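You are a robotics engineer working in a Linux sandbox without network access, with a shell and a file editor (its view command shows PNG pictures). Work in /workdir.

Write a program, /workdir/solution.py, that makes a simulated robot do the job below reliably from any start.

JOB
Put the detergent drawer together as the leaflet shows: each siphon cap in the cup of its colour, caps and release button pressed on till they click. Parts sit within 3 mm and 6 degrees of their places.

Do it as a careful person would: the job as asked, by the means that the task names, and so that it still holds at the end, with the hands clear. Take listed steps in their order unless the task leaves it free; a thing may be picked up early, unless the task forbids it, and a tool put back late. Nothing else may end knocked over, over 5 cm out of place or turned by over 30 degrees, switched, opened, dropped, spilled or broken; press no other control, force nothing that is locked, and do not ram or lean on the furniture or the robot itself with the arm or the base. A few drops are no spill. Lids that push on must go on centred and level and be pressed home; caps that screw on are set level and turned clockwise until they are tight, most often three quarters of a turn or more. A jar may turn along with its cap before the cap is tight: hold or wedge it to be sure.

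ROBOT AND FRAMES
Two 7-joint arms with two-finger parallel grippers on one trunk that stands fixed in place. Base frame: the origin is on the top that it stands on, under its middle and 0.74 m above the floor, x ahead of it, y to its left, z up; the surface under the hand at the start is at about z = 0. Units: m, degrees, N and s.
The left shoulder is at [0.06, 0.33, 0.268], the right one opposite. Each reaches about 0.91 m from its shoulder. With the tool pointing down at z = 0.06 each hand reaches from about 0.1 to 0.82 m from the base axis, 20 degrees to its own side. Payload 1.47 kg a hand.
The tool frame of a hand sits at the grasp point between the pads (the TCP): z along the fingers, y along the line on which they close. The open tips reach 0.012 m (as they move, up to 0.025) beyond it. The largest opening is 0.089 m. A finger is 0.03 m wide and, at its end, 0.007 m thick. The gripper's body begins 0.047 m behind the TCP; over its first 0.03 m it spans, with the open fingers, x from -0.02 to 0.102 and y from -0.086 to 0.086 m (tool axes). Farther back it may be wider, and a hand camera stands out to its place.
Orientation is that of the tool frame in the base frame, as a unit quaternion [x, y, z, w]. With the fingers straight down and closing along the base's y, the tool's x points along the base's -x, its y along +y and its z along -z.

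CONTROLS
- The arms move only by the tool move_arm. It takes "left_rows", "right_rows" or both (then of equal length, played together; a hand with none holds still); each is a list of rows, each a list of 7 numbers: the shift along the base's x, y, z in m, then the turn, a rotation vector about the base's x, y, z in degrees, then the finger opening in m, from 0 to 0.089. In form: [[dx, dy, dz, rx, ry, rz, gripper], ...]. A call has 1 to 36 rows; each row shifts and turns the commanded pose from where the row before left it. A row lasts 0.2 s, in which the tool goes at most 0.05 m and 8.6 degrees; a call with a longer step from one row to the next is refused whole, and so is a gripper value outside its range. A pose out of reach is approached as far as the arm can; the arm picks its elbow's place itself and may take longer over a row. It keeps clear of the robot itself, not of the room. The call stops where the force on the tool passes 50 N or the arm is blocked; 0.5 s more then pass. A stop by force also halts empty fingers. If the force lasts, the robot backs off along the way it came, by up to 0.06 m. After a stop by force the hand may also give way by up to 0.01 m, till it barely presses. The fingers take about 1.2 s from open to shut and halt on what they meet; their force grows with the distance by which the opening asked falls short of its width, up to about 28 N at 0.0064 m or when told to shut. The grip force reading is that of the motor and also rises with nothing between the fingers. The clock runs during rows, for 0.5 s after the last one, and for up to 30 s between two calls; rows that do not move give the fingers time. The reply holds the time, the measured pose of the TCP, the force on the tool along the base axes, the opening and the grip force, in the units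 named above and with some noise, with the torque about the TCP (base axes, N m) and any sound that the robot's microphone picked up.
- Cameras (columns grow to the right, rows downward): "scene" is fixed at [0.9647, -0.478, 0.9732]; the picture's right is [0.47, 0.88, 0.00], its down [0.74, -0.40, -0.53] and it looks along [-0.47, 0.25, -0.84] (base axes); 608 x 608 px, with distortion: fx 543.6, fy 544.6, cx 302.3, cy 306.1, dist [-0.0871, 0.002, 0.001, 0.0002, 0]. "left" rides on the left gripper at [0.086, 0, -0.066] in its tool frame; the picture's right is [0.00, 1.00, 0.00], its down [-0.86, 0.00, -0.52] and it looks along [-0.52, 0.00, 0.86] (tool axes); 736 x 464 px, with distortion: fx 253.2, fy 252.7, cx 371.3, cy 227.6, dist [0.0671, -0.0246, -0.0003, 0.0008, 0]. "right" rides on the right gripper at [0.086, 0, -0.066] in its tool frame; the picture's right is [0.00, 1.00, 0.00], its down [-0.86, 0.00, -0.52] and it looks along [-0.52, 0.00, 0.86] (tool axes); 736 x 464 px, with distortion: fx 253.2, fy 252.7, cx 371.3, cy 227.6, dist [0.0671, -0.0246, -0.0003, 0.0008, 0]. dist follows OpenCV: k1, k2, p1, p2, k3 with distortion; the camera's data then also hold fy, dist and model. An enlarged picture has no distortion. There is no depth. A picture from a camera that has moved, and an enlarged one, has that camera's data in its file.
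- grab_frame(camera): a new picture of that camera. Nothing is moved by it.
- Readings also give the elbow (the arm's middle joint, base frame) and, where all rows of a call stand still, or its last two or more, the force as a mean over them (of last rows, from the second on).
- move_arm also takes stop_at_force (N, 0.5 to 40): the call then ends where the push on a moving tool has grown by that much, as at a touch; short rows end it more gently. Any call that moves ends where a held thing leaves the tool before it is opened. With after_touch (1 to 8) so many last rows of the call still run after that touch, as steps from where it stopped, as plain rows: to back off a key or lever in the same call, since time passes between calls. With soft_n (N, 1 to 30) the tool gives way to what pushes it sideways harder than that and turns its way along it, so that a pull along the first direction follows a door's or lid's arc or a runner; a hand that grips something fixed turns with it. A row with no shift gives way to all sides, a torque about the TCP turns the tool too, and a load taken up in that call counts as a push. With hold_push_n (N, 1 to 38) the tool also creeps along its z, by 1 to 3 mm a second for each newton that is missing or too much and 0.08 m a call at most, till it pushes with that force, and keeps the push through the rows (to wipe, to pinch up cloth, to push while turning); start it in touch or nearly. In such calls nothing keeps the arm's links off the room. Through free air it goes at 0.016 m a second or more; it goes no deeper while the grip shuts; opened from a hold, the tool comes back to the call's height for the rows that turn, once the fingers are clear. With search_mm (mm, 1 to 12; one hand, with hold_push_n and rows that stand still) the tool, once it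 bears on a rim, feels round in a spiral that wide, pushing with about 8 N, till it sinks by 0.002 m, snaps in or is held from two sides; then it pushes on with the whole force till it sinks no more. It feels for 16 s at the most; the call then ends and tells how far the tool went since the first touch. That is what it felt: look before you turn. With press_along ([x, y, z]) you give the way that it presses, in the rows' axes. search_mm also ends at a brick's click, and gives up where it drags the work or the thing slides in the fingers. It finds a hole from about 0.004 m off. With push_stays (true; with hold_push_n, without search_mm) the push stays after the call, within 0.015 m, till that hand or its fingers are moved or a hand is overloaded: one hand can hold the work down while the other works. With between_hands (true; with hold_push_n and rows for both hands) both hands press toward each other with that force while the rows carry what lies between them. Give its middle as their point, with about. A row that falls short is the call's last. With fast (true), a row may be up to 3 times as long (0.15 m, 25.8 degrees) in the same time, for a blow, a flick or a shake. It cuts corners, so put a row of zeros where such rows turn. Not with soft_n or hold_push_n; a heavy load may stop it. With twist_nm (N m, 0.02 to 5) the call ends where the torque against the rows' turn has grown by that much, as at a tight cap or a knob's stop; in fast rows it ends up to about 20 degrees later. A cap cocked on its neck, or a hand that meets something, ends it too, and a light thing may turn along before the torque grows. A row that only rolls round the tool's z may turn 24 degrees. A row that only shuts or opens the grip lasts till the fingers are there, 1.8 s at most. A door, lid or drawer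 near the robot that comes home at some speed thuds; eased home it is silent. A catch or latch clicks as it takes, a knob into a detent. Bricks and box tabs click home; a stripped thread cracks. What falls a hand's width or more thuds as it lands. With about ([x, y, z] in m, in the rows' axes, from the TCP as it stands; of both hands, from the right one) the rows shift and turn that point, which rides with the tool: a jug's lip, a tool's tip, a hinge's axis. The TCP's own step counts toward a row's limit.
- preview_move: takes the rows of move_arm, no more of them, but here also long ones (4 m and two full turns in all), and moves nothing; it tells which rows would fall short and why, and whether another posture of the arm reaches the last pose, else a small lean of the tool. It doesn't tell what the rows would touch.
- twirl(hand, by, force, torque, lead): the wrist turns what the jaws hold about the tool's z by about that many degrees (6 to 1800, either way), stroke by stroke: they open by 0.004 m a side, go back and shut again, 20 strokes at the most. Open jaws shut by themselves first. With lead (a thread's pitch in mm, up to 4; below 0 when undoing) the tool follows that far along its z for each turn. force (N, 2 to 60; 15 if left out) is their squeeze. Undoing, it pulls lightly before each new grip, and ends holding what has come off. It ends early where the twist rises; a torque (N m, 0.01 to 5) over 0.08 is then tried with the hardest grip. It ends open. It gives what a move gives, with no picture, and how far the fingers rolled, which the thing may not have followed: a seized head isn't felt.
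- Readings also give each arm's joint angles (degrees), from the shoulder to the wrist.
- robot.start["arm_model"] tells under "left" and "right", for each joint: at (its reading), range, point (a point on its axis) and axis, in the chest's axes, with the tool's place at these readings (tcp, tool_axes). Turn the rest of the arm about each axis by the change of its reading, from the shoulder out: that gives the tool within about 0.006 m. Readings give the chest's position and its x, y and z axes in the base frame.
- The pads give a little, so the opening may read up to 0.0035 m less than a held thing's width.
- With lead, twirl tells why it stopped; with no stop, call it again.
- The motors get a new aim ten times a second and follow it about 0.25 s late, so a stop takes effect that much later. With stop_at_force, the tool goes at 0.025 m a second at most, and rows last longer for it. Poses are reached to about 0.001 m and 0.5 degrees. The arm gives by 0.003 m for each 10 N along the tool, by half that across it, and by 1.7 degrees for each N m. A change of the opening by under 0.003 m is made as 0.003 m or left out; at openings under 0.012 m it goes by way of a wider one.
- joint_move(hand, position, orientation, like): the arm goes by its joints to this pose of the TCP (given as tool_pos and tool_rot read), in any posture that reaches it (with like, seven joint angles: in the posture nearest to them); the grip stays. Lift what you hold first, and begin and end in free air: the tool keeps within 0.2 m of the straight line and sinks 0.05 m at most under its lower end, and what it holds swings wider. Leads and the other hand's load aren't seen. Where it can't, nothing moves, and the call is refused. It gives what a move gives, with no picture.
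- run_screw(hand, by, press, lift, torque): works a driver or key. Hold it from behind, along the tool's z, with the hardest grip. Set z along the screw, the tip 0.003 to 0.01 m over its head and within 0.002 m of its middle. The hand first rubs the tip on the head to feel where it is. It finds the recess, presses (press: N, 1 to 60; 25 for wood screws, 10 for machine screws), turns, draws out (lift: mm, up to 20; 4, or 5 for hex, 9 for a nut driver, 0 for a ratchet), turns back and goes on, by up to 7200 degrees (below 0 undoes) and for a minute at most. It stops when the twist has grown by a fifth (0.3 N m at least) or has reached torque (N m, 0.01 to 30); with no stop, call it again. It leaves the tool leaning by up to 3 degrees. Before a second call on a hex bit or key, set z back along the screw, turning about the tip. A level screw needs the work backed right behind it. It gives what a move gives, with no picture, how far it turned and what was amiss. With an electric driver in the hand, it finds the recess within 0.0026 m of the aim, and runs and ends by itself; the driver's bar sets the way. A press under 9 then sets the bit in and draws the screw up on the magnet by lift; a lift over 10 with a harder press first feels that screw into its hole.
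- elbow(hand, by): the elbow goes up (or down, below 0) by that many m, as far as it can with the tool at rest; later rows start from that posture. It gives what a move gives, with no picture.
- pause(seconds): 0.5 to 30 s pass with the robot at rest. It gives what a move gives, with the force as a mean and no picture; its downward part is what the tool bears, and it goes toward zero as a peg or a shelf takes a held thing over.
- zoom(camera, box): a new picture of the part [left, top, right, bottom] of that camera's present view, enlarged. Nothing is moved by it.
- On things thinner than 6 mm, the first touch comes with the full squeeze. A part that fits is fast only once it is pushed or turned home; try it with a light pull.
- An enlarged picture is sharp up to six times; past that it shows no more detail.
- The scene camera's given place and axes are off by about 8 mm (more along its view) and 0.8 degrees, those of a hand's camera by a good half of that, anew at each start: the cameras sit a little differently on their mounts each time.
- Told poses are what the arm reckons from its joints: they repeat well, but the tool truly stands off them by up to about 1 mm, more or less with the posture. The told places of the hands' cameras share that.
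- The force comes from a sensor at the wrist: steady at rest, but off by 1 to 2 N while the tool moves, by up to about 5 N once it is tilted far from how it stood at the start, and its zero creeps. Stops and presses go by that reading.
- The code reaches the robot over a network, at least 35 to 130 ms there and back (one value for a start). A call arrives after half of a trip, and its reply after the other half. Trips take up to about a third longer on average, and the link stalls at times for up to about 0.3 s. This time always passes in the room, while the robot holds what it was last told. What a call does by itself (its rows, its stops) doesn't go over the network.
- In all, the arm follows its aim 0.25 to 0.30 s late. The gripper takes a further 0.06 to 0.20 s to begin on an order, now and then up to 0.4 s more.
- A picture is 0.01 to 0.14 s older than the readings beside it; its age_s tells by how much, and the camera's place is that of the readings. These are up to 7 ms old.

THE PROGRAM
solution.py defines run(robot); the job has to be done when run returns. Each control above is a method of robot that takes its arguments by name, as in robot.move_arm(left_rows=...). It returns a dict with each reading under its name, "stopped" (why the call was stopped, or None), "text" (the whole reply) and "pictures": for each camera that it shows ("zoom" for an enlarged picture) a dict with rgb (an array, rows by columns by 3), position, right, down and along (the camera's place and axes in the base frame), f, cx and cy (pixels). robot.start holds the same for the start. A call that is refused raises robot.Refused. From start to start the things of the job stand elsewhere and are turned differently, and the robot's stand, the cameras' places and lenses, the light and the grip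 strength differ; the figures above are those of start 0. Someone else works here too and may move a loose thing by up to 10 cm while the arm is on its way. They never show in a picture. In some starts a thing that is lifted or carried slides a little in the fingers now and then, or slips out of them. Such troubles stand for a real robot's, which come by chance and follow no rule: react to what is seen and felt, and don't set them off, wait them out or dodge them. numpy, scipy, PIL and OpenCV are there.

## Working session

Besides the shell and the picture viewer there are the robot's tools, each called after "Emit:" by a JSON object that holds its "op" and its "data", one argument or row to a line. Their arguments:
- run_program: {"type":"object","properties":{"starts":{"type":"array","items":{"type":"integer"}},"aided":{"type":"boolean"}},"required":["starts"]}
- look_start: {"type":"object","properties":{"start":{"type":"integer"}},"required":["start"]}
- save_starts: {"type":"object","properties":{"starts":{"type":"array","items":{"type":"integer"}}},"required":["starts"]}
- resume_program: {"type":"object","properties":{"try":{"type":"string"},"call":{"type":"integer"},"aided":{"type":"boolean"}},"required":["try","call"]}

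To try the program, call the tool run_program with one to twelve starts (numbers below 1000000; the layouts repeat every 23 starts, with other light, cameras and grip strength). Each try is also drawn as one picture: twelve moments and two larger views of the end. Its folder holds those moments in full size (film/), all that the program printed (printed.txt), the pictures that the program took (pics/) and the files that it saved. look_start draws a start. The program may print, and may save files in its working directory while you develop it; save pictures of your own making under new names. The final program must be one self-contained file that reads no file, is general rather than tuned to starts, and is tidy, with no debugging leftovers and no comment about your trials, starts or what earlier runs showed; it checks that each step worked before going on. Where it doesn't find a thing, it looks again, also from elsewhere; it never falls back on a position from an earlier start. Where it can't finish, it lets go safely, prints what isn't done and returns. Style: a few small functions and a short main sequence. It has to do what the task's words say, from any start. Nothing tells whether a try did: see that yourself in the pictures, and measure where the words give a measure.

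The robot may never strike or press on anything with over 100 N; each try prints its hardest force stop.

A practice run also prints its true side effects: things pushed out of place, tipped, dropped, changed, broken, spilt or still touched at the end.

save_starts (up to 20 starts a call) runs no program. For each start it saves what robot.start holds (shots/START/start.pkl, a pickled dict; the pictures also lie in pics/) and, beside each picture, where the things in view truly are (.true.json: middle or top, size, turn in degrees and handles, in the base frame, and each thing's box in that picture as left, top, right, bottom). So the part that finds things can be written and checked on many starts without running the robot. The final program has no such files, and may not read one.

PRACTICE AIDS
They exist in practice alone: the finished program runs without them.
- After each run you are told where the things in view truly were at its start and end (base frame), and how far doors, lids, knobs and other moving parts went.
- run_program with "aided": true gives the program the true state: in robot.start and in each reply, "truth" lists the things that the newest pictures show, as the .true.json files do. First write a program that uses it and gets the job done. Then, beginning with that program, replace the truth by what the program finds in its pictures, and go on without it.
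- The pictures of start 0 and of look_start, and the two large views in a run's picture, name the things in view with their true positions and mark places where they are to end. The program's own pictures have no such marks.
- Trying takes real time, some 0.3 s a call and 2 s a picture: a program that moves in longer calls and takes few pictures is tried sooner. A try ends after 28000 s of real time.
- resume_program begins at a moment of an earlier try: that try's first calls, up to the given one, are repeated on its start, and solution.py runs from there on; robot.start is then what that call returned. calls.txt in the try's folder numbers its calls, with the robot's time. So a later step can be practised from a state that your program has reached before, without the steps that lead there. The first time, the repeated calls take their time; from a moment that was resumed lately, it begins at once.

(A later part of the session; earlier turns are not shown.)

Emit:
{"op": "run_program", "data": {
  "starts": [138,139,145,155],
  "aided": true
}}

```text
start 138: the program ran to its end; ended at 1753 s after 920 calls; force stops 0; side effects: none; picture: runs/028_start138/film.png
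truly, at the start (base frame, m): detergent drawer middle [0.374, -0.256, 0.023], turned -160.0 degrees; drawer divider middle [0.076, -0.129, 0.036], turned 101.0 degrees; liquid flap middle [0.119, -0.121, 0.035], turned -169.0 degrees; softener cup middle [0.229, -0.048, 0.016], turned -107.0 degrees; bleach cup middle [0.269, 0.113, 0.016], turned -151.0 degrees; cup cover middle [0.686, -0.34, 0.009], turned 152.0 degrees; drawer front middle [0.659, -0.594, 0.029], turned 128.0 degrees; blue siphon cap middle [0.637, -0.44, 0.008], turned 111.0 degrees; green siphon cap middle [0.226, -0.346, 0.008], turned -61.0 degrees; release button middle [0.459, -0.484, 0.009], turned -163.0 degrees; leaflet middle [0.249, -0.566, 0.133], turned 139.0 degrees; slotted block middle [0.098, -0.125, 0.01], turned 101.0 degrees
truly, at the end (base frame, m): detergent drawer middle [0.378, -0.256, 0.023], turned -161.0 degrees; drawer divider middle [0.375, -0.257, 0.032], turned -161.0 degrees; liquid flap middle [0.328, -0.242, 0.031], turned -161.0 degrees; softener cup middle [0.429, -0.269, 0.02], turned -161.0 degrees; bleach cup middle [0.362, -0.292, 0.02], turned -161.0 degrees; cup cover middle [0.332, -0.008, 0.009], turned 30.0 degrees; drawer front middle [0.482, -0.22, 0.03], turned -161.0 degrees; blue siphon cap middle [0.452, -0.261, 0.03], turned 93.0 degrees; green siphon cap middle [0.349, -0.297, 0.03], turned -30.0 degrees; release button middle [0.313, -0.312, 0.039], turned -17.0 degrees; leaflet middle [0.249, -0.566, 0.133], turned 139.0 degrees; slotted block middle [0.098, -0.125, 0.01], turned 101.0 degrees
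[404] cover: the fingers missed it
[420] cover: the fingers missed it
[436] cover: the fingers missed it
[452] cover: the fingers missed it
[468] cover: the fingers missed it
[484] cover: the fingers missed it
[500] cover: the fingers missed it
[516] cover: the fingers missed it
[649] not done: the cover could not be fitted
clock 1751.8 calls 920 pics 313 cpu 566 wall 4969

start 139: the program ran to its end; ended at 1668 s after 917 calls; force stops 0; side effects: none; picture: runs/028_start139/film.png
truly, at the start (base frame, m): detergent drawer middle [0.331, 0.354, 0.023], turned 135.0 degrees; drawer divider middle [0.25, 0.097, 0.036], turned -133.0 degrees; liquid flap middle [0.218, 0.127, 0.035], turned -43.0 degrees; softener cup middle [0.276, -0.012, 0.016], turned 54.0 degrees; bleach cup middle [0.407, 0.178, 0.016], turned -135.0 degrees; cup cover middle [0.467, 0.538, 0.009], turned 42.0 degrees; drawer front middle [0.539, 0.44, 0.029], turned -46.0 degrees; blue siphon cap middle [0.292, 0.221, 0.008], turned 167.0 degrees; green siphon cap middle [0.032, 0.16, 0.008], turned 82.0 degrees; release button middle [0.438, 0.234, 0.009], turned -33.0 degrees; leaflet middle [0.633, 0.183, 0.133], turned -132.0 degrees; slotted block middle [0.234, 0.112, 0.01], turned -133.0 degrees
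truly, at the end (base frame, m): detergent drawer middle [0.329, 0.36, 0.023], turned 136.0 degrees; drawer divider middle [0.326, 0.363, 0.032], turned -44.0 degrees; liquid flap middle [0.318, 0.411, 0.031], turned 136.0 degrees; softener cup middle [0.341, 0.308, 0.02], turned 136.0 degrees; bleach cup middle [0.289, 0.357, 0.02], turned 136.0 degrees; cup cover middle [0.453, 0.592, 0.009], turned 123.0 degrees; drawer front middle [0.51, 0.511, 0.014], turned -106.0 degrees; blue siphon cap middle [0.358, 0.292, 0.03], turned -49.0 degrees; green siphon cap middle [0.279, 0.366, 0.03], turned -109.0 degrees; release button middle [0.25, 0.393, 0.039], turned -168.0 degrees; leaflet middle [0.633, 0.183, 0.133], turned -132.0 degrees
[470] cover: the fingers missed it
[487] cover: the fingers missed it
[503] cover: the fingers missed it
[519] cover: the fingers missed it
[535] cover: the fingers missed it
[551] cover: the fingers missed it
[567] cover: the fingers missed it
[583] cover: the fingers missed it
[714] not done: the cover could not be fitted
[917] not done: the front could not be fitted
clock 1667.2 calls 917 pics 318 cpu 541 wall 4753

start 145: the program ran to its end; ended at 2010 s after 941 calls; force stops 0; side effects: drawer front on the floor; picture: runs/028_start145/film.png
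truly, at the start (base frame, m): detergent drawer middle [0.274, 0.41, 0.023], turned 22.0 degrees; drawer divider middle [0.249, 0.085, 0.036], turned -107.0 degrees; liquid flap middle [0.207, 0.097, 0.035], turned -17.0 degrees; softener cup middle [0.076, 0.137, 0.016], turned 27.0 degrees; bleach cup middle [0.377, 0.303, 0.016], turned 132.0 degrees; cup cover middle [0.51, 0.346, 0.009], turned 53.0 degrees; drawer front middle [0.523, 0.518, 0.029], turned 94.0 degrees; blue siphon cap middle [0.407, 0.188, 0.008], turned 113.0 degrees; green siphon cap middle [0.191, 0.207, 0.008], turned 101.0 degrees; release button middle [0.43, 0.391, 0.009], turned -149.0 degrees; leaflet middle [0.549, 0.098, 0.133], turned -136.0 degrees; slotted block middle [0.228, 0.091, 0.01], turned -107.0 degrees
truly, at the end (base frame, m): detergent drawer middle [0.275, 0.412, 0.023], turned 22.0 degrees; drawer divider middle [0.279, 0.413, 0.032], turned 22.0 degrees; liquid flap middle [0.327, 0.401, 0.031], turned 22.0 degrees; softener cup middle [0.224, 0.422, 0.02], turned 22.0 degrees; bleach cup middle [0.29, 0.448, 0.02], turned 22.0 degrees; cup cover middle [0.39, 0.257, 0.009], turned 120.0 degrees; drawer front middle [0.093, 1.08, -0.73], turned -167.0 degrees; blue siphon cap middle [0.201, 0.413, 0.03], turned -16.0 degrees; green siphon cap middle [0.302, 0.453, 0.03], turned 166.0 degrees; release button middle [0.338, 0.47, 0.039], turned -26.0 degrees; leaflet middle [0.549, 0.098, 0.133], turned -136.0 degrees; slotted block middle [0.228, 0.091, 0.01], turned -107.0 degrees
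[337] green cap: it has slipped out of the fingers
[460] cover: the fingers missed it
[476] cover: the fingers missed it
[492] cover: the fingers missed it
[508] cover: the fingers missed it
[524] cover: the fingers missed it
[540] cover: the fingers missed it
[556] cover: the fingers missed it
[704] not done: the cover could not be fitted
[941] not done: the front could not be fitted
clock 2009.6 calls 941 pics 333 cpu 752 wall 5714

start 155: the program ran to its end; ended at 2188 s after 1020 calls; force stops 1, the hardest at 51 N; side effects: none; picture: runs/028_start155/film.png
truly, at the start (base frame, m): detergent drawer middle [0.275, -0.452, 0.023], turned -106.0 degrees; drawer divider middle [0.559, -0.517, 0.036], turned -41.0 degrees; liquid flap middle [0.53, -0.55, 0.035], turned 49.0 degrees; softener cup middle [0.709, -0.654, 0.016], turned -34.0 degrees; bleach cup middle [0.442, -0.325, 0.016], turned 106.0 degrees; cup cover middle [0.188, -0.014, 0.009], turned -40.0 degrees; drawer front middle [0.356, -0.149, 0.029], turned 46.0 degrees; blue siphon cap middle [0.379, -0.271, 0.008], turned -105.0 degrees; green siphon cap middle [0.468, -0.609, 0.008], turned 43.0 degrees; release button middle [0.198, -0.279, 0.009], turned 154.0 degrees; leaflet middle [0.583, -0.163, 0.133], turned -51.0 degrees
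truly, at the end (base frame, m): detergent drawer middle [0.277, -0.453, 0.023], turned -106.0 degrees; drawer divider middle [0.276, -0.457, 0.032], turned 74.0 degrees; liquid flap middle [0.236, -0.487, 0.031], turned -106.0 degrees; softener cup middle [0.317, -0.419, 0.02], turned -106.0 degrees; bleach cup middle [0.298, -0.488, 0.02], turned -106.0 degrees; cup cover middle [0.23, 0.086, 0.009], turned -124.0 degrees; drawer front middle [0.078, 0.016, 0.01], turned 176.0 degrees; blue siphon cap middle [0.324, -0.396, 0.03], turned -28.0 degrees; green siphon cap middle [0.294, -0.501, 0.03], turned -30.0 degrees; release button middle [0.284, -0.538, 0.039], turned -68.0 degrees; leaflet middle [0.583, -0.163, 0.133], turned -51.0 degrees
[394] cover: the fingers missed it
[410] cover: the fingers missed it
[426] cover: the fingers missed it
[442] cover: the fingers missed it
[458] cover: the fingers missed it
[474] cover: the fingers missed it
[490] cover: the fingers missed it
[506] cover: the fingers missed it
[637] not done: the cover could not be fitted
[1020] not done: the front could not be fitted
clock 2187.7 calls 1020 pics 382 cpu 834 wall 6234
```

```bash
cd /workdir; grep -n "MESS" runs/028_start138/log.txt; W=200 tmp/lg 028_start138 345 405 | grep -v "joint_move\|FACE" | cut -c1-200
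```

```text
110:[  41    68  211] MESS divider [0 1 0]
152:[  62   101  318] MESSED
227:[  98   167  532] MESS flap [0 1 0]
265:[ 116   193  604] MESSED
727:[ 345   568 1718] MESS cover [ 0.2  0.  -1. ]
823:[ 391   647 1950] MESSED
1409:[ 701  1337 3764] MESS front [ 0  0 -1]
1624:[ 801  1509 4255] MESSED
[345 568 1715] mv r n1 d[0. 0. 0.] o89.0 -> p [348.3 -298.6 114.] F [-0.1 -0.5 -0.5] w88.7 g0.0 
[345 568 1715] -> True
[345 568 1715] FIT_PART cover
[345 568 1718] MESS cover [0.2 0. -1.]
[345 568 1718] PICK_UP
[345 568 1718] APPROACH
[348 579 1746] LOOK cover
[348 579 1746] IDENTIFY ['cover'] [683.1 -342.1 9.5]
[349 579 1749] rec cover q0.96 e346 c[683.2 -339.9 9.2] yaw151.7 z[-0.0, 0.0, 1.0] ERR[-2.8 0.1 0.2] yaw152.0 tilt0
[349 579 1749] fit cover q0.96 e345 c[683.1 -339.9 9.2] yaw151.7 z[-0.0, 0.0, 1.0] d[-0. 2.2 -0.3] r[0. -0.2 0.1] ERR[-2.9 0.1 0.2] yaw152.0 tilt0
[349 579 1749] fit cover q0.96 e345 c[683.1 -339.9 9.3] yaw151.7 z[-0.0, 0.0, 1.0] d[-0. 2.2 -0.2] r[0. -0.1 0.1] ERR[-2.9 0.1 0.3] yaw152.0 tilt0
[351 583 1756] mv r n9 d[-0.3 2.3 -80.] r[-0.1 -0.2 0.1] o44.0 -> p [676.6 -334.1 55.4] F [-0.7 2.6 1.8] w43.5 g0.0 
[352 583 1758] fit cover q0.93 e516 c[683. -340.1 9.1] yaw151.7 z[-0.0, 0.0, 1.0] d[-0.1 -0.2 -0.1] r[-0. -0.1 -0.] ERR[-3. -0.1 0.1] yaw152.0 tilt0
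[352 583 1758] fit cover q0.93 e515 c[683. -340.1 9.1] yaw151.7 z[-0.0, 0.0, 1.0] d[-0.1 -0.2 -0.1] r[-0. -0.1 -0.] ERR[-3. -0.1 0.1] yaw152.0 tilt0
[353 586 1762] mv r n6 d[0.1 -0.6 -21.1] r[0.5 -0. 0.1] o44.0 saf=5 -> p [676.7 -334.5 33.8] F [-0.9 2.8 1.8] w43.2 g0.1 
[354 587 1766] mv r n1 d[0. 0. 0.] o0.0 -> p [676.7 -334.4 33.8] F [-0.9 2.8 2.1] w36.0 g27.9 
[355 590 1776] mv r n12 d[0. 0. 160.6] o0.0 -> p [676.5 -334.2 195.1] F [-1. 2.9 1.7] w36.0 g27.9 
[356 590 1778] fit cover q0.90 e368 c[683.2 -339. 170.3] yaw151.7 z[0.0, -0.01, 1.0] d[0.2 0.6 0.1] r[0.4 0.3 0.1] ERR[-2.8 0. 0.3] yaw152.0 tilt0
[356 590 1778] fit cover q0.91 e376 c[683.1 -339.4 170.2] yaw151.4 z[0.0, -0.01, 1.0] d[0.1 0.2 -0.1] r[0.7 0.4 -0.3] ERR[-2.9 -0.4 0.2] yaw152.0 tilt0
[356 590 1778] fit cover q0.91 e380 c[683.2 -338.9 170.3] yaw151.8 z[0.0, -0.01, 1.0] d[0.2 0.7 0.1] r[0.5 0.3 0.2] ERR[-2.8 0.1 0.3] yaw152.0 tilt0
[356 590 1778] grasp w 36.0 cost 5.8 onward 16.2 lean 45.0
[356 590 1778] SET_DOWN
[359 598 1808] fit cover q0.66 e150 c[325.1 -26.8 168.2] yaw-139.1 z[0.87, 0.49, 0.04] d[-0.4 -0.7 -0.6] r[1.8 -1.8 -0.4] ERR[-1.9 -0.8 2.2] yaw-152.0 tilt87
[359 598 1808] fit cover q0.95 e400 c[325.1 -26.5 166.2] yaw-161.0 z[0.87, 0.5, 0.06] d[-0.4 -0.4 -2.7] r[1.3 -3.3 0.1] ERR[-1.9 -0.5 0.2] yaw-152.0 tilt87
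[360 601 1814] mv r n6 d[0.6 1.8 -85.8] r[-1.1 3.3 0.1] o0.0 -> p [349.8 -11.3 93.8] F [2.4 -2.2 -0.9] w36.0 g28.1 
[361 601 1816] fit cover q0.96 e416 c[324.9 -25.2 82.5] yaw-147.3 z[0.86, 0.5, 0.0] d[0. 0. -0.] ERR[-2.1 -0.2 0.5] yaw-77.0 tilt90
[362 602 1819] mv r n1 d[0.2 0.2 -9.6] r[-0.1 0.2 -0.2] o0.0 -> p [350.3 -11. 83.5] F [2.3 -2.5 -0.7] w36.0 g28.1 
[363 603 1823] mv r n7 d[0. 0. -6.] o0.0 saf=2 -> p [350.5 -10.9 81.7] F [2.5 -2.4 0.] w36.0 g27.9 stopped in row 5 (right hand): force by as much as was asked; the commanded pose now lies on the row'
[364 604 1827] mv r n1 d[0. 0. 0.] o44.0 -> p [350.6 -10.9 81.6] F [2.4 -2.5 -0.5] w43.9 g0.0 
[365 606 1830] mv r n3 d[0. 0. 36.5] o44.0 -> p [350.9 -10.8 118.4] F [2.6 -2.6 -1.] w43.9 g0.1 
[366 607 1834] mv r n1 d[0. 0. 0.] o89.0 -> p [350. -10.8 118.1] F [2.7 -2.8 -0.8] w88.7 g0.1 
[366 607 1834] PICK_UP
[366 607 1834] APPROACH
[369 616 1857] LOOK cover
[369 616 1857] IDENTIFY ['cover'] [325. -25. 70.]
[370 616 1861] rec cover q0.35 e-79 c[395.3 17.4 8.4] yaw-145.7 z[-0.16, -0.11, -0.98] ERR[10.3 7.4 -0.6] yaw30.0 tilt169
[370 616 1861] fit cover q0.40 e-50 c[328.8 -21.9 70.7] yaw171.2 z[0.87, 0.5, 0.0] d[3.8 3.1 0.7] r[-0. -0.1 -0.2] ERR[-56.2 -31.9 61.7] yaw30.0 tilt169
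[370 616 1861] fit cover q0.42 e-38 c[332.2 -20.6 70.1] yaw-74.1 z[0.86, 0.5, 0.0] d[7.2 4.4 0.1] r[0.1 0. 0.1] ERR[-52.8 -30.6 61.1] yaw30.0 tilt169
[370 616 1861] mess setback the cover is not where it was
[370 616 1861] RECOVER
[372 622 1871] IDENTIFY ['cover'] [325. -25. 18.]
[373 622 1874] rec cover q0.89 e348 c[382.4 7.2 9.2] yaw30.0 z[0.17, 0.09, -0.98] ERR[-2.6 -2.8 0.2] yaw30.0 tilt169
[373 622 1874] PICK_UP
[373 622 1874] APPROACH
[374 625 1881] LOOK cover
[374 625 1881] IDENTIFY ['cover'] [382.4 7.2 9.2]
[375 625 1883] rec cover q0.91 e340 c[382.7 8.4 9.6] yaw29.9 z[0.17, 0.1, -0.98] ERR[-2.3 -1.6 0.6] yaw30.0 tilt169
[375 625 1883] fit cover q0.91 e339 c[382.8 8.4 9.8] yaw29.9 z[0.17, 0.09, -0.98] d[0.4 1.2 0.6] r[0.1 -0.1 -0.1] ERR[-2.2 -1.6 0.8] yaw30.0 tilt169
[375 625 1883] fit cover q0.91 e339 c[382.7 8.4 9.7] yaw29.9 z[0.17, 0.09, -0.98] d[0.4 1.2 0.6] r[0.1 -0.1 -0.1] ERR[-2.3 -1.6 0.7] yaw30.0 tilt169
[377 628 1889] mv r n8 d[0.5 0.4 -71.2] r[0.3 0. 0.1] o61.0 -> p [384.8 9.4 63.9] F [0.2 -0.9 -0.4] w60.9 g0.1 
[378 628 1891] fit cover q0.90 e313 c[382.7 8.6 9.2] yaw29.9 z[0.17, 0.1, -0.98] d[0. 0.2 -0.4] r[-0.1 0.1 0.] ERR[-2.3 -1.4 0.2] yaw30.0 tilt169
[378 628 1891] fit cover q0.90 e313 c[382.7 8.6 9.3] yaw29.9 z[0.17, 0.1, -0.98] d[0. 0.2 -0.4] r[-0.1 0.1 0.] ERR[-2.3 -1.4 0.3] yaw30.0 tilt169
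[379 631 1896] mv r n9 d[-0.3 0. -35.2] r[0.2 0.1 0.1] o61.0 saf=5 -> p [384.4 8.9 27.6] F [0.1 -0.7 -0.1] w60.9 g0.0 
[380 633 1902] mv r n1 d[0. 0. 0.] o0.0 -> p [384.4 9.4 28.] F [0.2 -0.9 0.2] w52.7 g27.5 
[381 635 1911] mv r n9 d[0. 0. 112.7] o0.0 -> p [384.9 9.3 141.1] F [0.1 -0.7 -0.8] w52.7 g27.2 
[382 635 1913] fit cover q0.87 e248 c[383.1 8.1 120.9] yaw29.6 z[0.14, 0.08, -0.99] d[-0.2 -0.6 -1.1] r[-0.6 1.8 -0.3] ERR[-1.9 -1.9 -0.1] yaw30.0 tilt171
[382 635 1913] fit cover q0.87 e248 c[383.1 8.1 120.9] yaw29.6 z[0.14, 0.08, -0.99] d[-0.3 -0.6 -1.1] r[-0.6 1.8 -0.3] ERR[-1.9 -1.9 -0.1] yaw30.0 tilt171
[382 635 1913] fit cover q0.87 e249 c[383.1 8.1 120.9] yaw29.6 z[0.14, 0.08, -0.99] d[-0.3 -0.6 -1.1] r[-0.6 1.8 -0.3] ERR[-1.9 -1.9 -0.1] yaw30.0 tilt171
[382 635 1913] grasp w 53.0 cost 4.6 onward 0.1 lean 4.0
[382 635 1913] SET_DOWN
[384 637 1921] fit cover q0.93 e287 c[325. -25.2 117.6] yaw30.2 z[0.17, 0.09, -0.98] d[-0. 0. -0.] ERR[-2. -1.2 0.6] yaw31.0 tilt169
[385 640 1929] mv r n7 d[0. 0. -97.] r[0.4 0. -0.2] o0.0 -> p [326.8 -23.9 39.8] F [0. -0.7 -0.3] w52.7 g27.1 
[386 640 1931] fit cover q0.89 e261 c[325.9 -24.6 19.3] yaw29.5 z[0.17, 0.1, -0.98] d[0. 0. 0.] ERR[-2.1 -1.6 0.3] yaw30.0 tilt169
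[386 640 1931] fit cover q0.89 e261 c[325.9 -24.6 19.3] yaw29.5 z[0.17, 0.1, -0.98] d[0. 0. 0.] ERR[-2.1 -1.6 0.3] yaw30.0 tilt169
[386 640 1931] fit cover q0.89 e261 c[325.9 -24.6 19.3] yaw29.5 z[0.17, 0.1, -0.98] d[0. 0. 0.] ERR[-2.1 -1.6 0.3] yaw30.0 tilt169
[387 640 1934] mv r n1 d[-0.9 -0.3 -7.7] r[-0.4 -0. 0.4] o0.0 -> p [325.5 -24.2 32.6] F [0. -0.9 -0.6] w52.7 g27.4 
[388 642 1940] mv r n7 d[0. 0. -6.] o0.0 saf=2 -> p [326.1 -24. 29.4] F [0.2 -0.7 0.1] w52.7 g27.1 stopped in row 7 (right hand): force by as much as was asked; the commanded pose now lies on the row'
[389 643 1943] mv r n1 d[0. 0. 0.] o60.7 -> p [326. -24. 29.3] F [0. -0.8 -0.1] w61.2 g0.0 
[390 645 1947] mv r n6 d[0. 0. 82.2] o60.7 -> p [325.1 -24. 111.4] F [-0.1 -0.7 0.] w61.2 g0.0 
[391 647 1950] mv r n1 d[0. 0. 0.] o89.0 -> p [325.3 -24. 111.4] F [0. -0.6 0.] w88.7 g0.1 
[391 647 1950] MESSED
[391 647 1950] RUMMAGE cover [325. -25. 18.]
[397 657 1993] UNEARTH [131, 132, 133] cpu15 cover q0.75 e1103 c[322.1 -26.7 22.9] yaw30.1 z[-0.16, -0.1, 0.98] ERR[-4.9 -2.7 13.9] yaw31.0 tilt169
[397 657 1993] PICK_UP
[397 657 1993] APPROACH
[398 678 2030] LOOK cover
[398 678 2030] IDENTIFY ['cover'] [322.1 -26.7 22.9]
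[399 678 2032] fit cover q0.83 e488 c[321.9 -26.2 23.1] yaw30.1 z[-0.17, -0.09, 0.98] d[-0.1 0.6 0.2] r[-0.2 -0.3 -0.] ERR[-5.1 -2.2 14.1] yaw31.0 tilt169
[399 678 2032] fit cover q0.83 e484 c[322. -26.2 23.1] yaw30.1 z[-0.17, -0.09, 0.98] d[-0.1 0.5 0.2] r[-0.1 -0.2 -0.] ERR[-5. -2.2 14.1] yaw31.0 tilt169
[401 680 2037] mv r n6 d[-0.5 0.4 -53.7] r[-0.1 -0.3 -0.1] o14.0 -> p [322.9 -25. 81.1] F [-1. 0.2 0.6] w13.6 g0.0 
[402 680 2038] fit cover q0.91 e556 c[322. -26.2 22.8] yaw30.2 z[-0.17, -0.09, 0.98] d[0.1 0. -0.3] r[-0.2 0. 0.] ERR[-5. -2.2 13.8] yaw31.0 tilt169
[402 680 2038] fit cover q0.91 e556 c[322. -26.2 22.9] yaw30.2 z[-0.17, -0.09, 0.98] d[0. 0. -0.2] r[-0.1 0. 0.] ERR[-5. -2.2 13.9] yaw31.0 tilt169
[403 682 2043] mv r n8 d[0.3 -0.3 -31.5] r[-0.1 -0.1 0.] o14.0 saf=5 -> p [323.1 -25.5 49.7] F [-0.7 0.1 0.4] w13.6 g0.1 
[404 684 2046] mv r n1 d[0. 0. 0.] o0.0 -> p [323.1 -25.6 49.7] F [-0.7 0. 0.3] w0.0 g23.1 
[404 684 2046] PRINT cover: the fingers missed it
[404 684 2046] RECOVER
[405 685 2049] mv r n1 d[0. 0. 0.] o8.0 -> p [323.1 -25.6 49.6] F [-0.7 0.1 0.4] w8.2 g0.0 
```

```bash
cd /workdir && for s in 139 145 155; do echo == $s; grep "MESS\|PRINT\|UNEARTH\|grasp w\|FETCH" runs/028_start$s/log.txt | awk '/MESS cover/{f=1} f' | sed 's/  */ /g' | awk '!/cover/ || c++<6' | cut -c1-165 | awk '{k=$0; sub(/^\[[^]]*\]/,"",k); k=substr(k,1,22); if(n[k]++<5)print}'; done; grep -n "51\|50 N" runs/028_start155/log.txt | grep -i "stopped" | grep -v "as much as was asked" | cut -c1-400
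```

```text
== 139
[ 395 635 1952] MESS cover [ 0. 0.8 -0.5]
[ 405 652 1995] grasp w 6.0 cost 1.9 onward 11.4 lean 45.0
[ 457 742 2250] MESSED
[ 463 754 2290] UNEARTH [162, 163, 164] cpu11 cover q0.80 e1390 c[451.9 591.1 23.4] yaw120.7 z[-0.01, -0.01, 1.0] ERR[-0.1 -0.9 14.4] yaw121.0 tilt180
[ 470 773 2320] PRINT cover: the fingers missed it
[ 479 788 2371] UNEARTH [167, 168, 169] cpu13 cover q0.78 e1244 c[452.1 591.3 23.8] yaw120.7 z[-0.0, -0.01, 1.0] ERR[ 0.1 -0.7 14.8] yaw121.0 tilt180
[ 487 812 2416] PRINT cover: the fingers missed it
[ 496 828 2465] UNEARTH [172, 173, 174] cpu11 cover q0.78 e1191 c[453.9 588.1 23. ] yaw121.0 z[0.09, -0.17, 0.98] ERR[ 0.9 -2.9 14. ] yaw121.0 tilt169
[ 725 1346 3781] grasp w 18.0 cost 6.6 onward 15.8 lean 45.0
[ 747 1388 3910] grasp w 18.0 cost 2.0 onward 2.9 lean 1.0
[ 772 1423 4050] MESS front [-1 0 0]
[ 791 1457 4137] grasp w 80.0 cost 9.0 onward 1.7 lean 45.0
[ 800 1469 4176] MESSED
[ 806 1479 4216] UNEARTH [264, 265, 266] cpu13 front q0.85 e1177 c[500.8 499.3 13.5] yaw119.1 z[0.49, -0.86, -0.13] ERR[-0.2 -0.7 0.5] yaw120.0 tilt90
[ 815 1504 4272] grasp w 58.0 cost 5.8 onward 22.4 lean 17.0
[ 830 1523 4327] PRINT front: it is not where it was
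[ 842 1542 4376] grasp w 80.0 cost 9.0 onward 10.4 lean 46.0
[ 857 1572 4467] PRINT front: the front is not where it was
[ 862 1579 4488] PRINT front: the front is not where it was
[ 867 1586 4509] PRINT front: the front is not where it was
[ 872 1595 4536] PRINT front: the front is not where it was
[ 877 1603 4560] PRINT front: the front is not where it was
[ 917 1667 4753] PRINT not done: the front could not be fitted
== 145
[ 409 679 2041] MESS cover [ 0. 0.8 -0.5]
[ 419 695 2084] grasp w 6.0 cost 1.9 onward 11.4 lean 45.0
[ 438 724 2175] grasp w 6.0 cost 1.9 onward 1.0 lean 1.0
[ 447 736 2211] MESSED
[ 453 747 2251] UNEARTH [152, 153, 154] cpu11 cover q0.81 e1382 c[391.1 255.3 23. ] yaw120.5 z[0.11, -0.16, 0.98] ERR[ 1.1 -1.7 14. ] yaw120.0 tilt169
[ 460 768 2289] PRINT cover: the fingers missed it
[ 469 783 2329] UNEARTH [157, 158, 159] cpu11 cover q0.82 e1363 c[391.1 255.1 22.9] yaw120.5 z[0.1, -0.16, 0.98] ERR[ 1.1 -1.9 13.9] yaw120.0 tilt169
[ 476 803 2366] PRINT cover: the fingers missed it
[ 485 818 2409] UNEARTH [162, 163, 164] cpu11 cover q0.82 e1382 c[391.2 254.9 23.3] yaw120.5 z[0.1, -0.16, 0.98] ERR[ 1.2 -2.1 14.3] yaw120.0 tilt169
[ 713 1360 3814] grasp w 18.0 cost 4.0 onward 7.8 lean 45.0
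[ 732 1396 3923] grasp w 18.0 cost 2.0 onward 1.6 lean 0.0
[ 752 1422 4006] MESS front [-1 0 0]
[ 762 1440 4051] grasp w 80.0 cost 9.0 onward 1.8 lean 45.0
[ 770 1455 4103] MESSED
[ 777 1469 4172] UNEARTH [252, 253, 254] cpu15 front q0.01 e-152 c[681.1 530.8 39.5] yaw-1.1 z[0.44, 0.18, -0.88] ERR[ 176.1 -23.2 -100.5] yaw45.0 tilt45
[ 780 1490 4232] PRINT front: stopped (left hand): the held thing left the tool; the commanded pose is now the measured one
[ 788 1503 4279] UNEARTH [256, 257, 258] cpu15 front q0.21 e-86 c[330.6 471.6 62. ] yaw-34.6 z[0.73, -0.21, 0.65] ERR[ 237.6 -608.4 792. ] yaw-167.0 tilt80
[ 799 1536 4358] UNEARTH [262, 263, 264] cpu12 front q0.57 e212 c[388.1 255.7 13.3] yaw64.0 z[-0.85, -0.45, -0.27] ERR[ 295.1 -824.3 743.3] yaw-167.0 tilt80
[ 801 1550 4387] PRINT front: the front is not where it was
[ 807 1560 4433] UNEARTH [266, 267, 268] cpu16 front q0.60 e335 c[392.6 257.7 14.3] yaw131.4 z[0.86, 0.51, -0.04] ERR[ 299.6 -822.3 744.3] yaw-167.0 tilt80
[ 809 1579 4468] PRINT front: the front is not where it was
[ 815 1589 4504] UNEARTH [270, 271, 272] cpu13 front q0.49 e-31 c[391.1 256.9 21.4] yaw54.2 z[0.83, 0.44, 0.35] ERR[ 298.1 -823.1 751.4] yaw-167.0 tilt80
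[ 826 1618 4592] UNEARTH [276, 277, 278] cpu14 front q0.61 e368 c[387.9 255.2 13.6] yaw58.2 z[-0.84, -0.42, -0.33] ERR[ 294.9 -824.8 743.6] yaw-167.0 tilt80
[ 828 1635 4631] PRINT front: the front is not where it was
[ 834 1646 4679] UNEARTH [280, 281, 282] cpu16 front q0.55 e162 c[388.3 255. 14. ] yaw118.4 z[-0.86, -0.51, -0.01] ERR[ 295.3 -825. 744. ] yaw-167.0 tilt80
[ 837 1666 4719] PRINT front: the front is not where it was
[ 843 1675 4758] UNEARTH [284, 285, 286] cpu16 front q0.51 e25 c[392.3 257.2 14.1] yaw125.5 z[0.86, 0.5, -0.02] ERR[ 299.3 -822.8 744.1] yaw-167.0 tilt80
[ 854 1707 4845] UNEARTH [290, 291, 292] cpu16 front q0.61 e344 c[392.5 257.5 14.9] yaw114.3 z[0.86, 0.5, 0.02] ERR[ 299.5 -822.5 744.9] yaw-167.0 tilt80
[ 856 1727 4882] PRINT front: the front is not where it was
[ 862 1738 4930] UNEARTH [294, 295, 296] cpu15 front q0.58 e279 c[387.8 255.3 13.7] yaw59.1 z[-0.85, -0.43, -0.32] ERR[ 294.8 -824.7 743.7] yaw-167.0 tilt80
[ 870 1765 5017] UNEARTH [298, 299, 300] cpu16 front q0.57 e236 c[388.2 255. 14.4] yaw122.3 z[-0.86, -0.51, 0.01] ERR[ 295.2 -825. 744.4] yaw-167.0 tilt80
[ 879 1796 5117] UNEARTH [302, 303, 304] cpu16 front q0.56 e194 c[391.2 258.2 10. ] yaw-177.9 z[-0.78, -0.53, 0.33] ERR[ 298.2 -821.8 740. ] yaw-167.0 tilt80
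[ 887 1823 5201] UNEARTH [306, 307, 308] cpu16 front q0.57 e243 c[388.2 255. 14.3] yaw122.2 z[-0.86, -0.51, 0.01] ERR[ 295.2 -825. 744.3] yaw-167.0 tilt80
[ 896 1854 5293] UNEARTH [310, 311, 312] cpu15 front q0.61 e369 c[392.5 257.5 14.6] yaw120.3 z[0.86, 0.51, 0.0] ERR[ 299.5 -822.5 744.6] yaw-167.0 tilt80
[ 904 1882 5381] UNEARTH [314, 315, 316] cpu15 front q0.62 e401 c[388.3 255. 14.3] yaw125.2 z[-0.86, -0.51, 0.02] ERR[ 295.3 -825. 744.3] yaw-167.0 tilt80
[ 913 1912 5473] UNEARTH [318, 319, 320] cpu14 front q0.59 e282 c[387.7 255.1 14.3] yaw57.9 z[-0.84, -0.42, -0.33] ERR[ 294.7 -824.9 744.3] yaw-167.0 tilt80
[ 921 1938 5543] UNEARTH [322, 323, 324] cpu15 front q0.57 e241 c[388.1 255. 14.4] yaw122.6 z[-0.86, -0.51, 0.01] ERR[ 295.1 -825. 744.4] yaw-167.0 tilt80
[ 930 1967 5620] UNEARTH [326, 327, 328] cpu13 front q0.59 e284 c[387.8 255.2 13.9] yaw58.1 z[-0.84, -0.42, -0.33] ERR[ 294.8 -824.8 743.9] yaw-167.0 tilt80
[ 938 1991 5682] UNEARTH [330, 331, 332] cpu16 front q0.58 e258 c[388.1 254.9 14.3] yaw123.4 z[-0.86, -0.51, 0.01] ERR[ 295.1 -825.1 744.3] yaw-167.0 tilt80
[ 941 2010 5714] PRINT not done: the front could not be fitted
== 155
[ 333 564 1659] MESS cover [ 0. 0.8 -0.5]
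[ 353 598 1750] grasp w 6.0 cost 2.6 onward 11.4 lean 45.0
[ 372 627 1840] grasp w 6.0 cost 1.9 onward 1.0 lean 0.0
[ 381 640 1880] MESSED
[ 387 650 1917] UNEARTH [129, 130, 131] cpu11 cover q0.77 e1115 c[238.9 88.9 23.3] yaw-123.5 z[0.1, 0.16, 0.98] ERR[ 2.9 3.9 14.3] yaw-124.0 tilt169
[ 394 670 1958] PRINT cover: the fingers missed it
[ 403 685 2009] UNEARTH [134, 135, 136] cpu14 cover q0.77 e1158 c[238.8 88.9 22.8] yaw-123.6 z[0.11, 0.16, 0.98] ERR[ 2.8 3.9 13.8] yaw-124.0 tilt169
[ 410 707 2055] PRINT cover: the fingers missed it
[ 419 720 2103] UNEARTH [139, 140, 141] cpu15 cover q0.75 e1093 c[238.9 89.1 22.9] yaw-123.6 z[0.1, 0.16, 0.98] ERR[ 2.9 4.1 13.9] yaw-124.0 tilt169
[ 647 1218 3327] grasp w 18.0 cost 4.0 onward 7.9 lean 45.0
[ 666 1250 3427] grasp w 18.0 cost 2.0 onward 1.4 lean 1.0
[ 687 1277 3523] MESS front [1. 0. 0.2]
[ 697 1294 3570] grasp w 19.0 cost 1.3 onward 11.7 lean 0.0
[ 727 1343 3722] MESSED
[ 733 1356 3772] UNEARTH [240, 241, 242] cpu16 front q0.80 e959 c[259.5 159.1 15.7] yaw-118.9 z[0.46, 0.87, -0.18] ERR[ 1.5 2.1 -0.3] yaw-118.0 tilt101
[ 743 1384 3837] grasp w 80.0 cost 8.0 onward 22.4 lean 11.0
[ 754 1404 3920] PRINT front: the front is not where it was
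[ 804 1499 4262] PRINT front: not found: front
[ 810 1510 4304] UNEARTH [274, 275, 276] cpu15 front q0.56 e195 c[230. 89.5 12.1] yaw-71.5 z[-0.83, 0.5, -0.24] ERR[152. 73.5 2.1] yaw176.0 tilt80
[ 812 1527 4332] PRINT front: the front is not where it was
[ 818 1539 4372] UNEARTH [278, 279, 280] cpu12 front q0.53 e100 c[233.9 87.4 12.6] yaw178.5 z[0.78, -0.57, -0.25] ERR[155.9 71.4 2.6] yaw176.0 tilt80
[ 829 1569 4458] UNEARTH [284, 285, 286] cpu15 front q0.53 e94 c[230.5 90.3 14.5] yaw-122.5 z[-0.83, 0.56, -0.01] ERR[152.5 74.3 4.5] yaw176.0 tilt80
[ 837 1599 4535] UNEARTH [287, 288, 289] cpu14 front q0.00 e-1000 c[ 56.2 -336.6 19.8] yaw101.0 z[0.25, 0.96, 0.14] ERR[ -21.8 -352.6 9.8] yaw176.0 tilt80
[ 844 1625 4615] UNEARTH [290, 291, 292] cpu15 front q0.50 e11 c[ 258. -402. 21.5] yaw161.8 z[0.66, -0.16, 0.74] ERR[ 180. -418. 11.5] yaw176.0 tilt80
[ 850 1652 4691] UNEARTH [293, 294, 295] cpu16 front q0.47 e-61 c[ 260.7 -404.5 74.5] yaw164.5 z[-0.47, 0.13, 0.87] ERR[ 182.7 -420.5 64.5] yaw176.0 tilt80
[ 862 1687 4778] UNEARTH [299, 300, 301] cpu14 front q0.57 e214 c[230.5 90.3 14.3] yaw-125.9 z[-0.83, 0.56, 0.01] ERR[152.5 74.3 4.3] yaw176.0 tilt80
[ 864 1704 4811] PRINT front: the front is not where it was
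[ 870 1713 4844] UNEARTH [303, 304, 305] cpu15 front q0.51 e36 c[230.4 89.8 13.2] yaw-114.9 z[0.83, -0.55, 0.03] ERR[152.4 73.8 3.2] yaw176.0 tilt80
[ 881 1747 4936] UNEARTH [309, 310, 311] cpu16 front q0.59 e279 c[234.5 87.5 14.1] yaw-129.0 z[0.83, -0.56, -0.02] ERR[156.5 71.5 4.1] yaw176.0 tilt80
[ 883 1767 4983] PRINT front: the front is not where it was
[ 889 1775 5026] UNEARTH [313, 314, 315] cpu15 front q0.52 e71 c[233.7 87.7 12.9] yaw-179.9 z[-0.77, 0.58, 0.26] ERR[155.7 71.7 2.9] yaw176.0 tilt80
[ 900 1810 5133] UNEARTH [319, 320, 321] cpu15 front q0.57 e206 c[233.4 86.8 10.1] yaw176.6 z[-0.76, 0.58, 0.3] ERR[155.4 70.8 0.1] yaw176.0 tilt80
[ 902 1826 5170] PRINT front: the front is not where it was
[ 908 1836 5213] UNEARTH [323, 324, 325] cpu14 front q0.58 e244 c[234.6 87.4 14.4] yaw-126.3 z[0.83, -0.56, -0.01] ERR[156.6 71.4 4.4] yaw176.0 tilt80
[ 916 1864 5296] UNEARTH [327, 328, 329] cpu13 front q0.57 e219 c[234.7 87.4 14.4] yaw-128.1 z[0.83, -0.56, -0.02] ERR[156.7 71.4 4.4] yaw176.0 tilt80
[ 924 1888 5371] UNEARTH [331, 332, 333] cpu14 front q0.56 e184 c[230.7 90.5 14.3] yaw-124.4 z[0.83, -0.56, -0.0] ERR[152.7 74.5 4.3] yaw176.0 tilt80
[ 934 1918 5462] UNEARTH [335, 336, 337] cpu14 front q0.57 e219 c[234.5 87.5 14.3] yaw-131.9 z[0.83, -0.56, -0.03] ERR[156.5 71.5 4.3] yaw176.0 tilt80
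[ 942 1943 5533] UNEARTH [339, 340, 341] cpu14 front q0.54 e106 c[233.7 87.7 12.9] yaw179.9 z[-0.77, 0.58, 0.26] ERR[155.7 71.7 2.9] yaw176.0 tilt80
[ 953 1976 5619] UNEARTH [345, 346, 347] cpu13 front q0.57 e227 c[233.5 86.9 10.4] yaw176.6 z[-0.76, 0.58, 0.3] ERR[155.5 70.9 0.4] yaw176.0 tilt80
[ 961 2002 5693] UNEARTH [349, 350, 351] cpu11 front q0.58 e258 c[234.6 87.5 14.2] yaw-122.7 z[0.83, -0.56, 0.0] ERR[156.6 71.5 4.2] yaw176.0 tilt80
[ 969 2026 5750] UNEARTH [353, 354, 355] cpu14 front q0.52 e63 c[230.9 89.9 12.4] yaw-67.7 z[0.83, -0.49, 0.27] ERR[152.9 73.9 2.4] yaw176.0 tilt80
[ 980 2057 5843] UNEARTH [359, 360, 361] cpu11 front q0.57 e216 c[230.4 90.3 14.4] yaw-126.1 z[-0.83, 0.56, 0.01] ERR[152.4 74.3 4.4] yaw176.0 tilt80
[ 988 2080 5918] UNEARTH [363, 364, 365] cpu12 front q0.54 e123 c[233.7 87.7 12.7] yaw-178.9 z[-0.78, 0.58, 0.25] ERR[155.7 71.7 2.7] yaw176.0 tilt80
[ 999 2111 6011] UNEARTH [369, 370, 371] cpu12 front q0.59 e306 c[234.7 87.4 14.2] yaw-128.6 z[0.83, -0.56, -0.02] ERR[156.7 71.4 4.2] yaw176.0 tilt80
[1007 2135 6087] UNEARTH [373, 374, 375] cpu15 front q0.52 e67 c[233.8 87.6 12.6] yaw-179.7 z[-0.77, 0.58, 0.26] ERR[155.8 71.6 2.6] yaw176.0 tilt80
[1018 2169 6189] UNEARTH [379, 380, 381] cpu15 front q0.58 e263 c[234.5 87.4 13.9] yaw-134.2 z[0.83, -0.56, -0.04] ERR[156.5 71.4 3.9] yaw176.0 tilt80
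[1020 2188 6234] PRINT not done: the front could not be fitted
1669:[ 798  1491 4239]  joint_move r dq10.1 q[ 96 -58   0 144   4  66 -22] LIKE[106. -67.  -0. 151.   4.  69. -28.] -> p [ 17.  -33.8 385.7] F [0.  0.3 0.4] w59.6 g1.3 heard: thud / stops so far: 1, the hardest at 51 N / stopped (right hand): the force on the tool passed its limit at 51 N (the readings are from after the stop); the commanded pose is now the measured one
```

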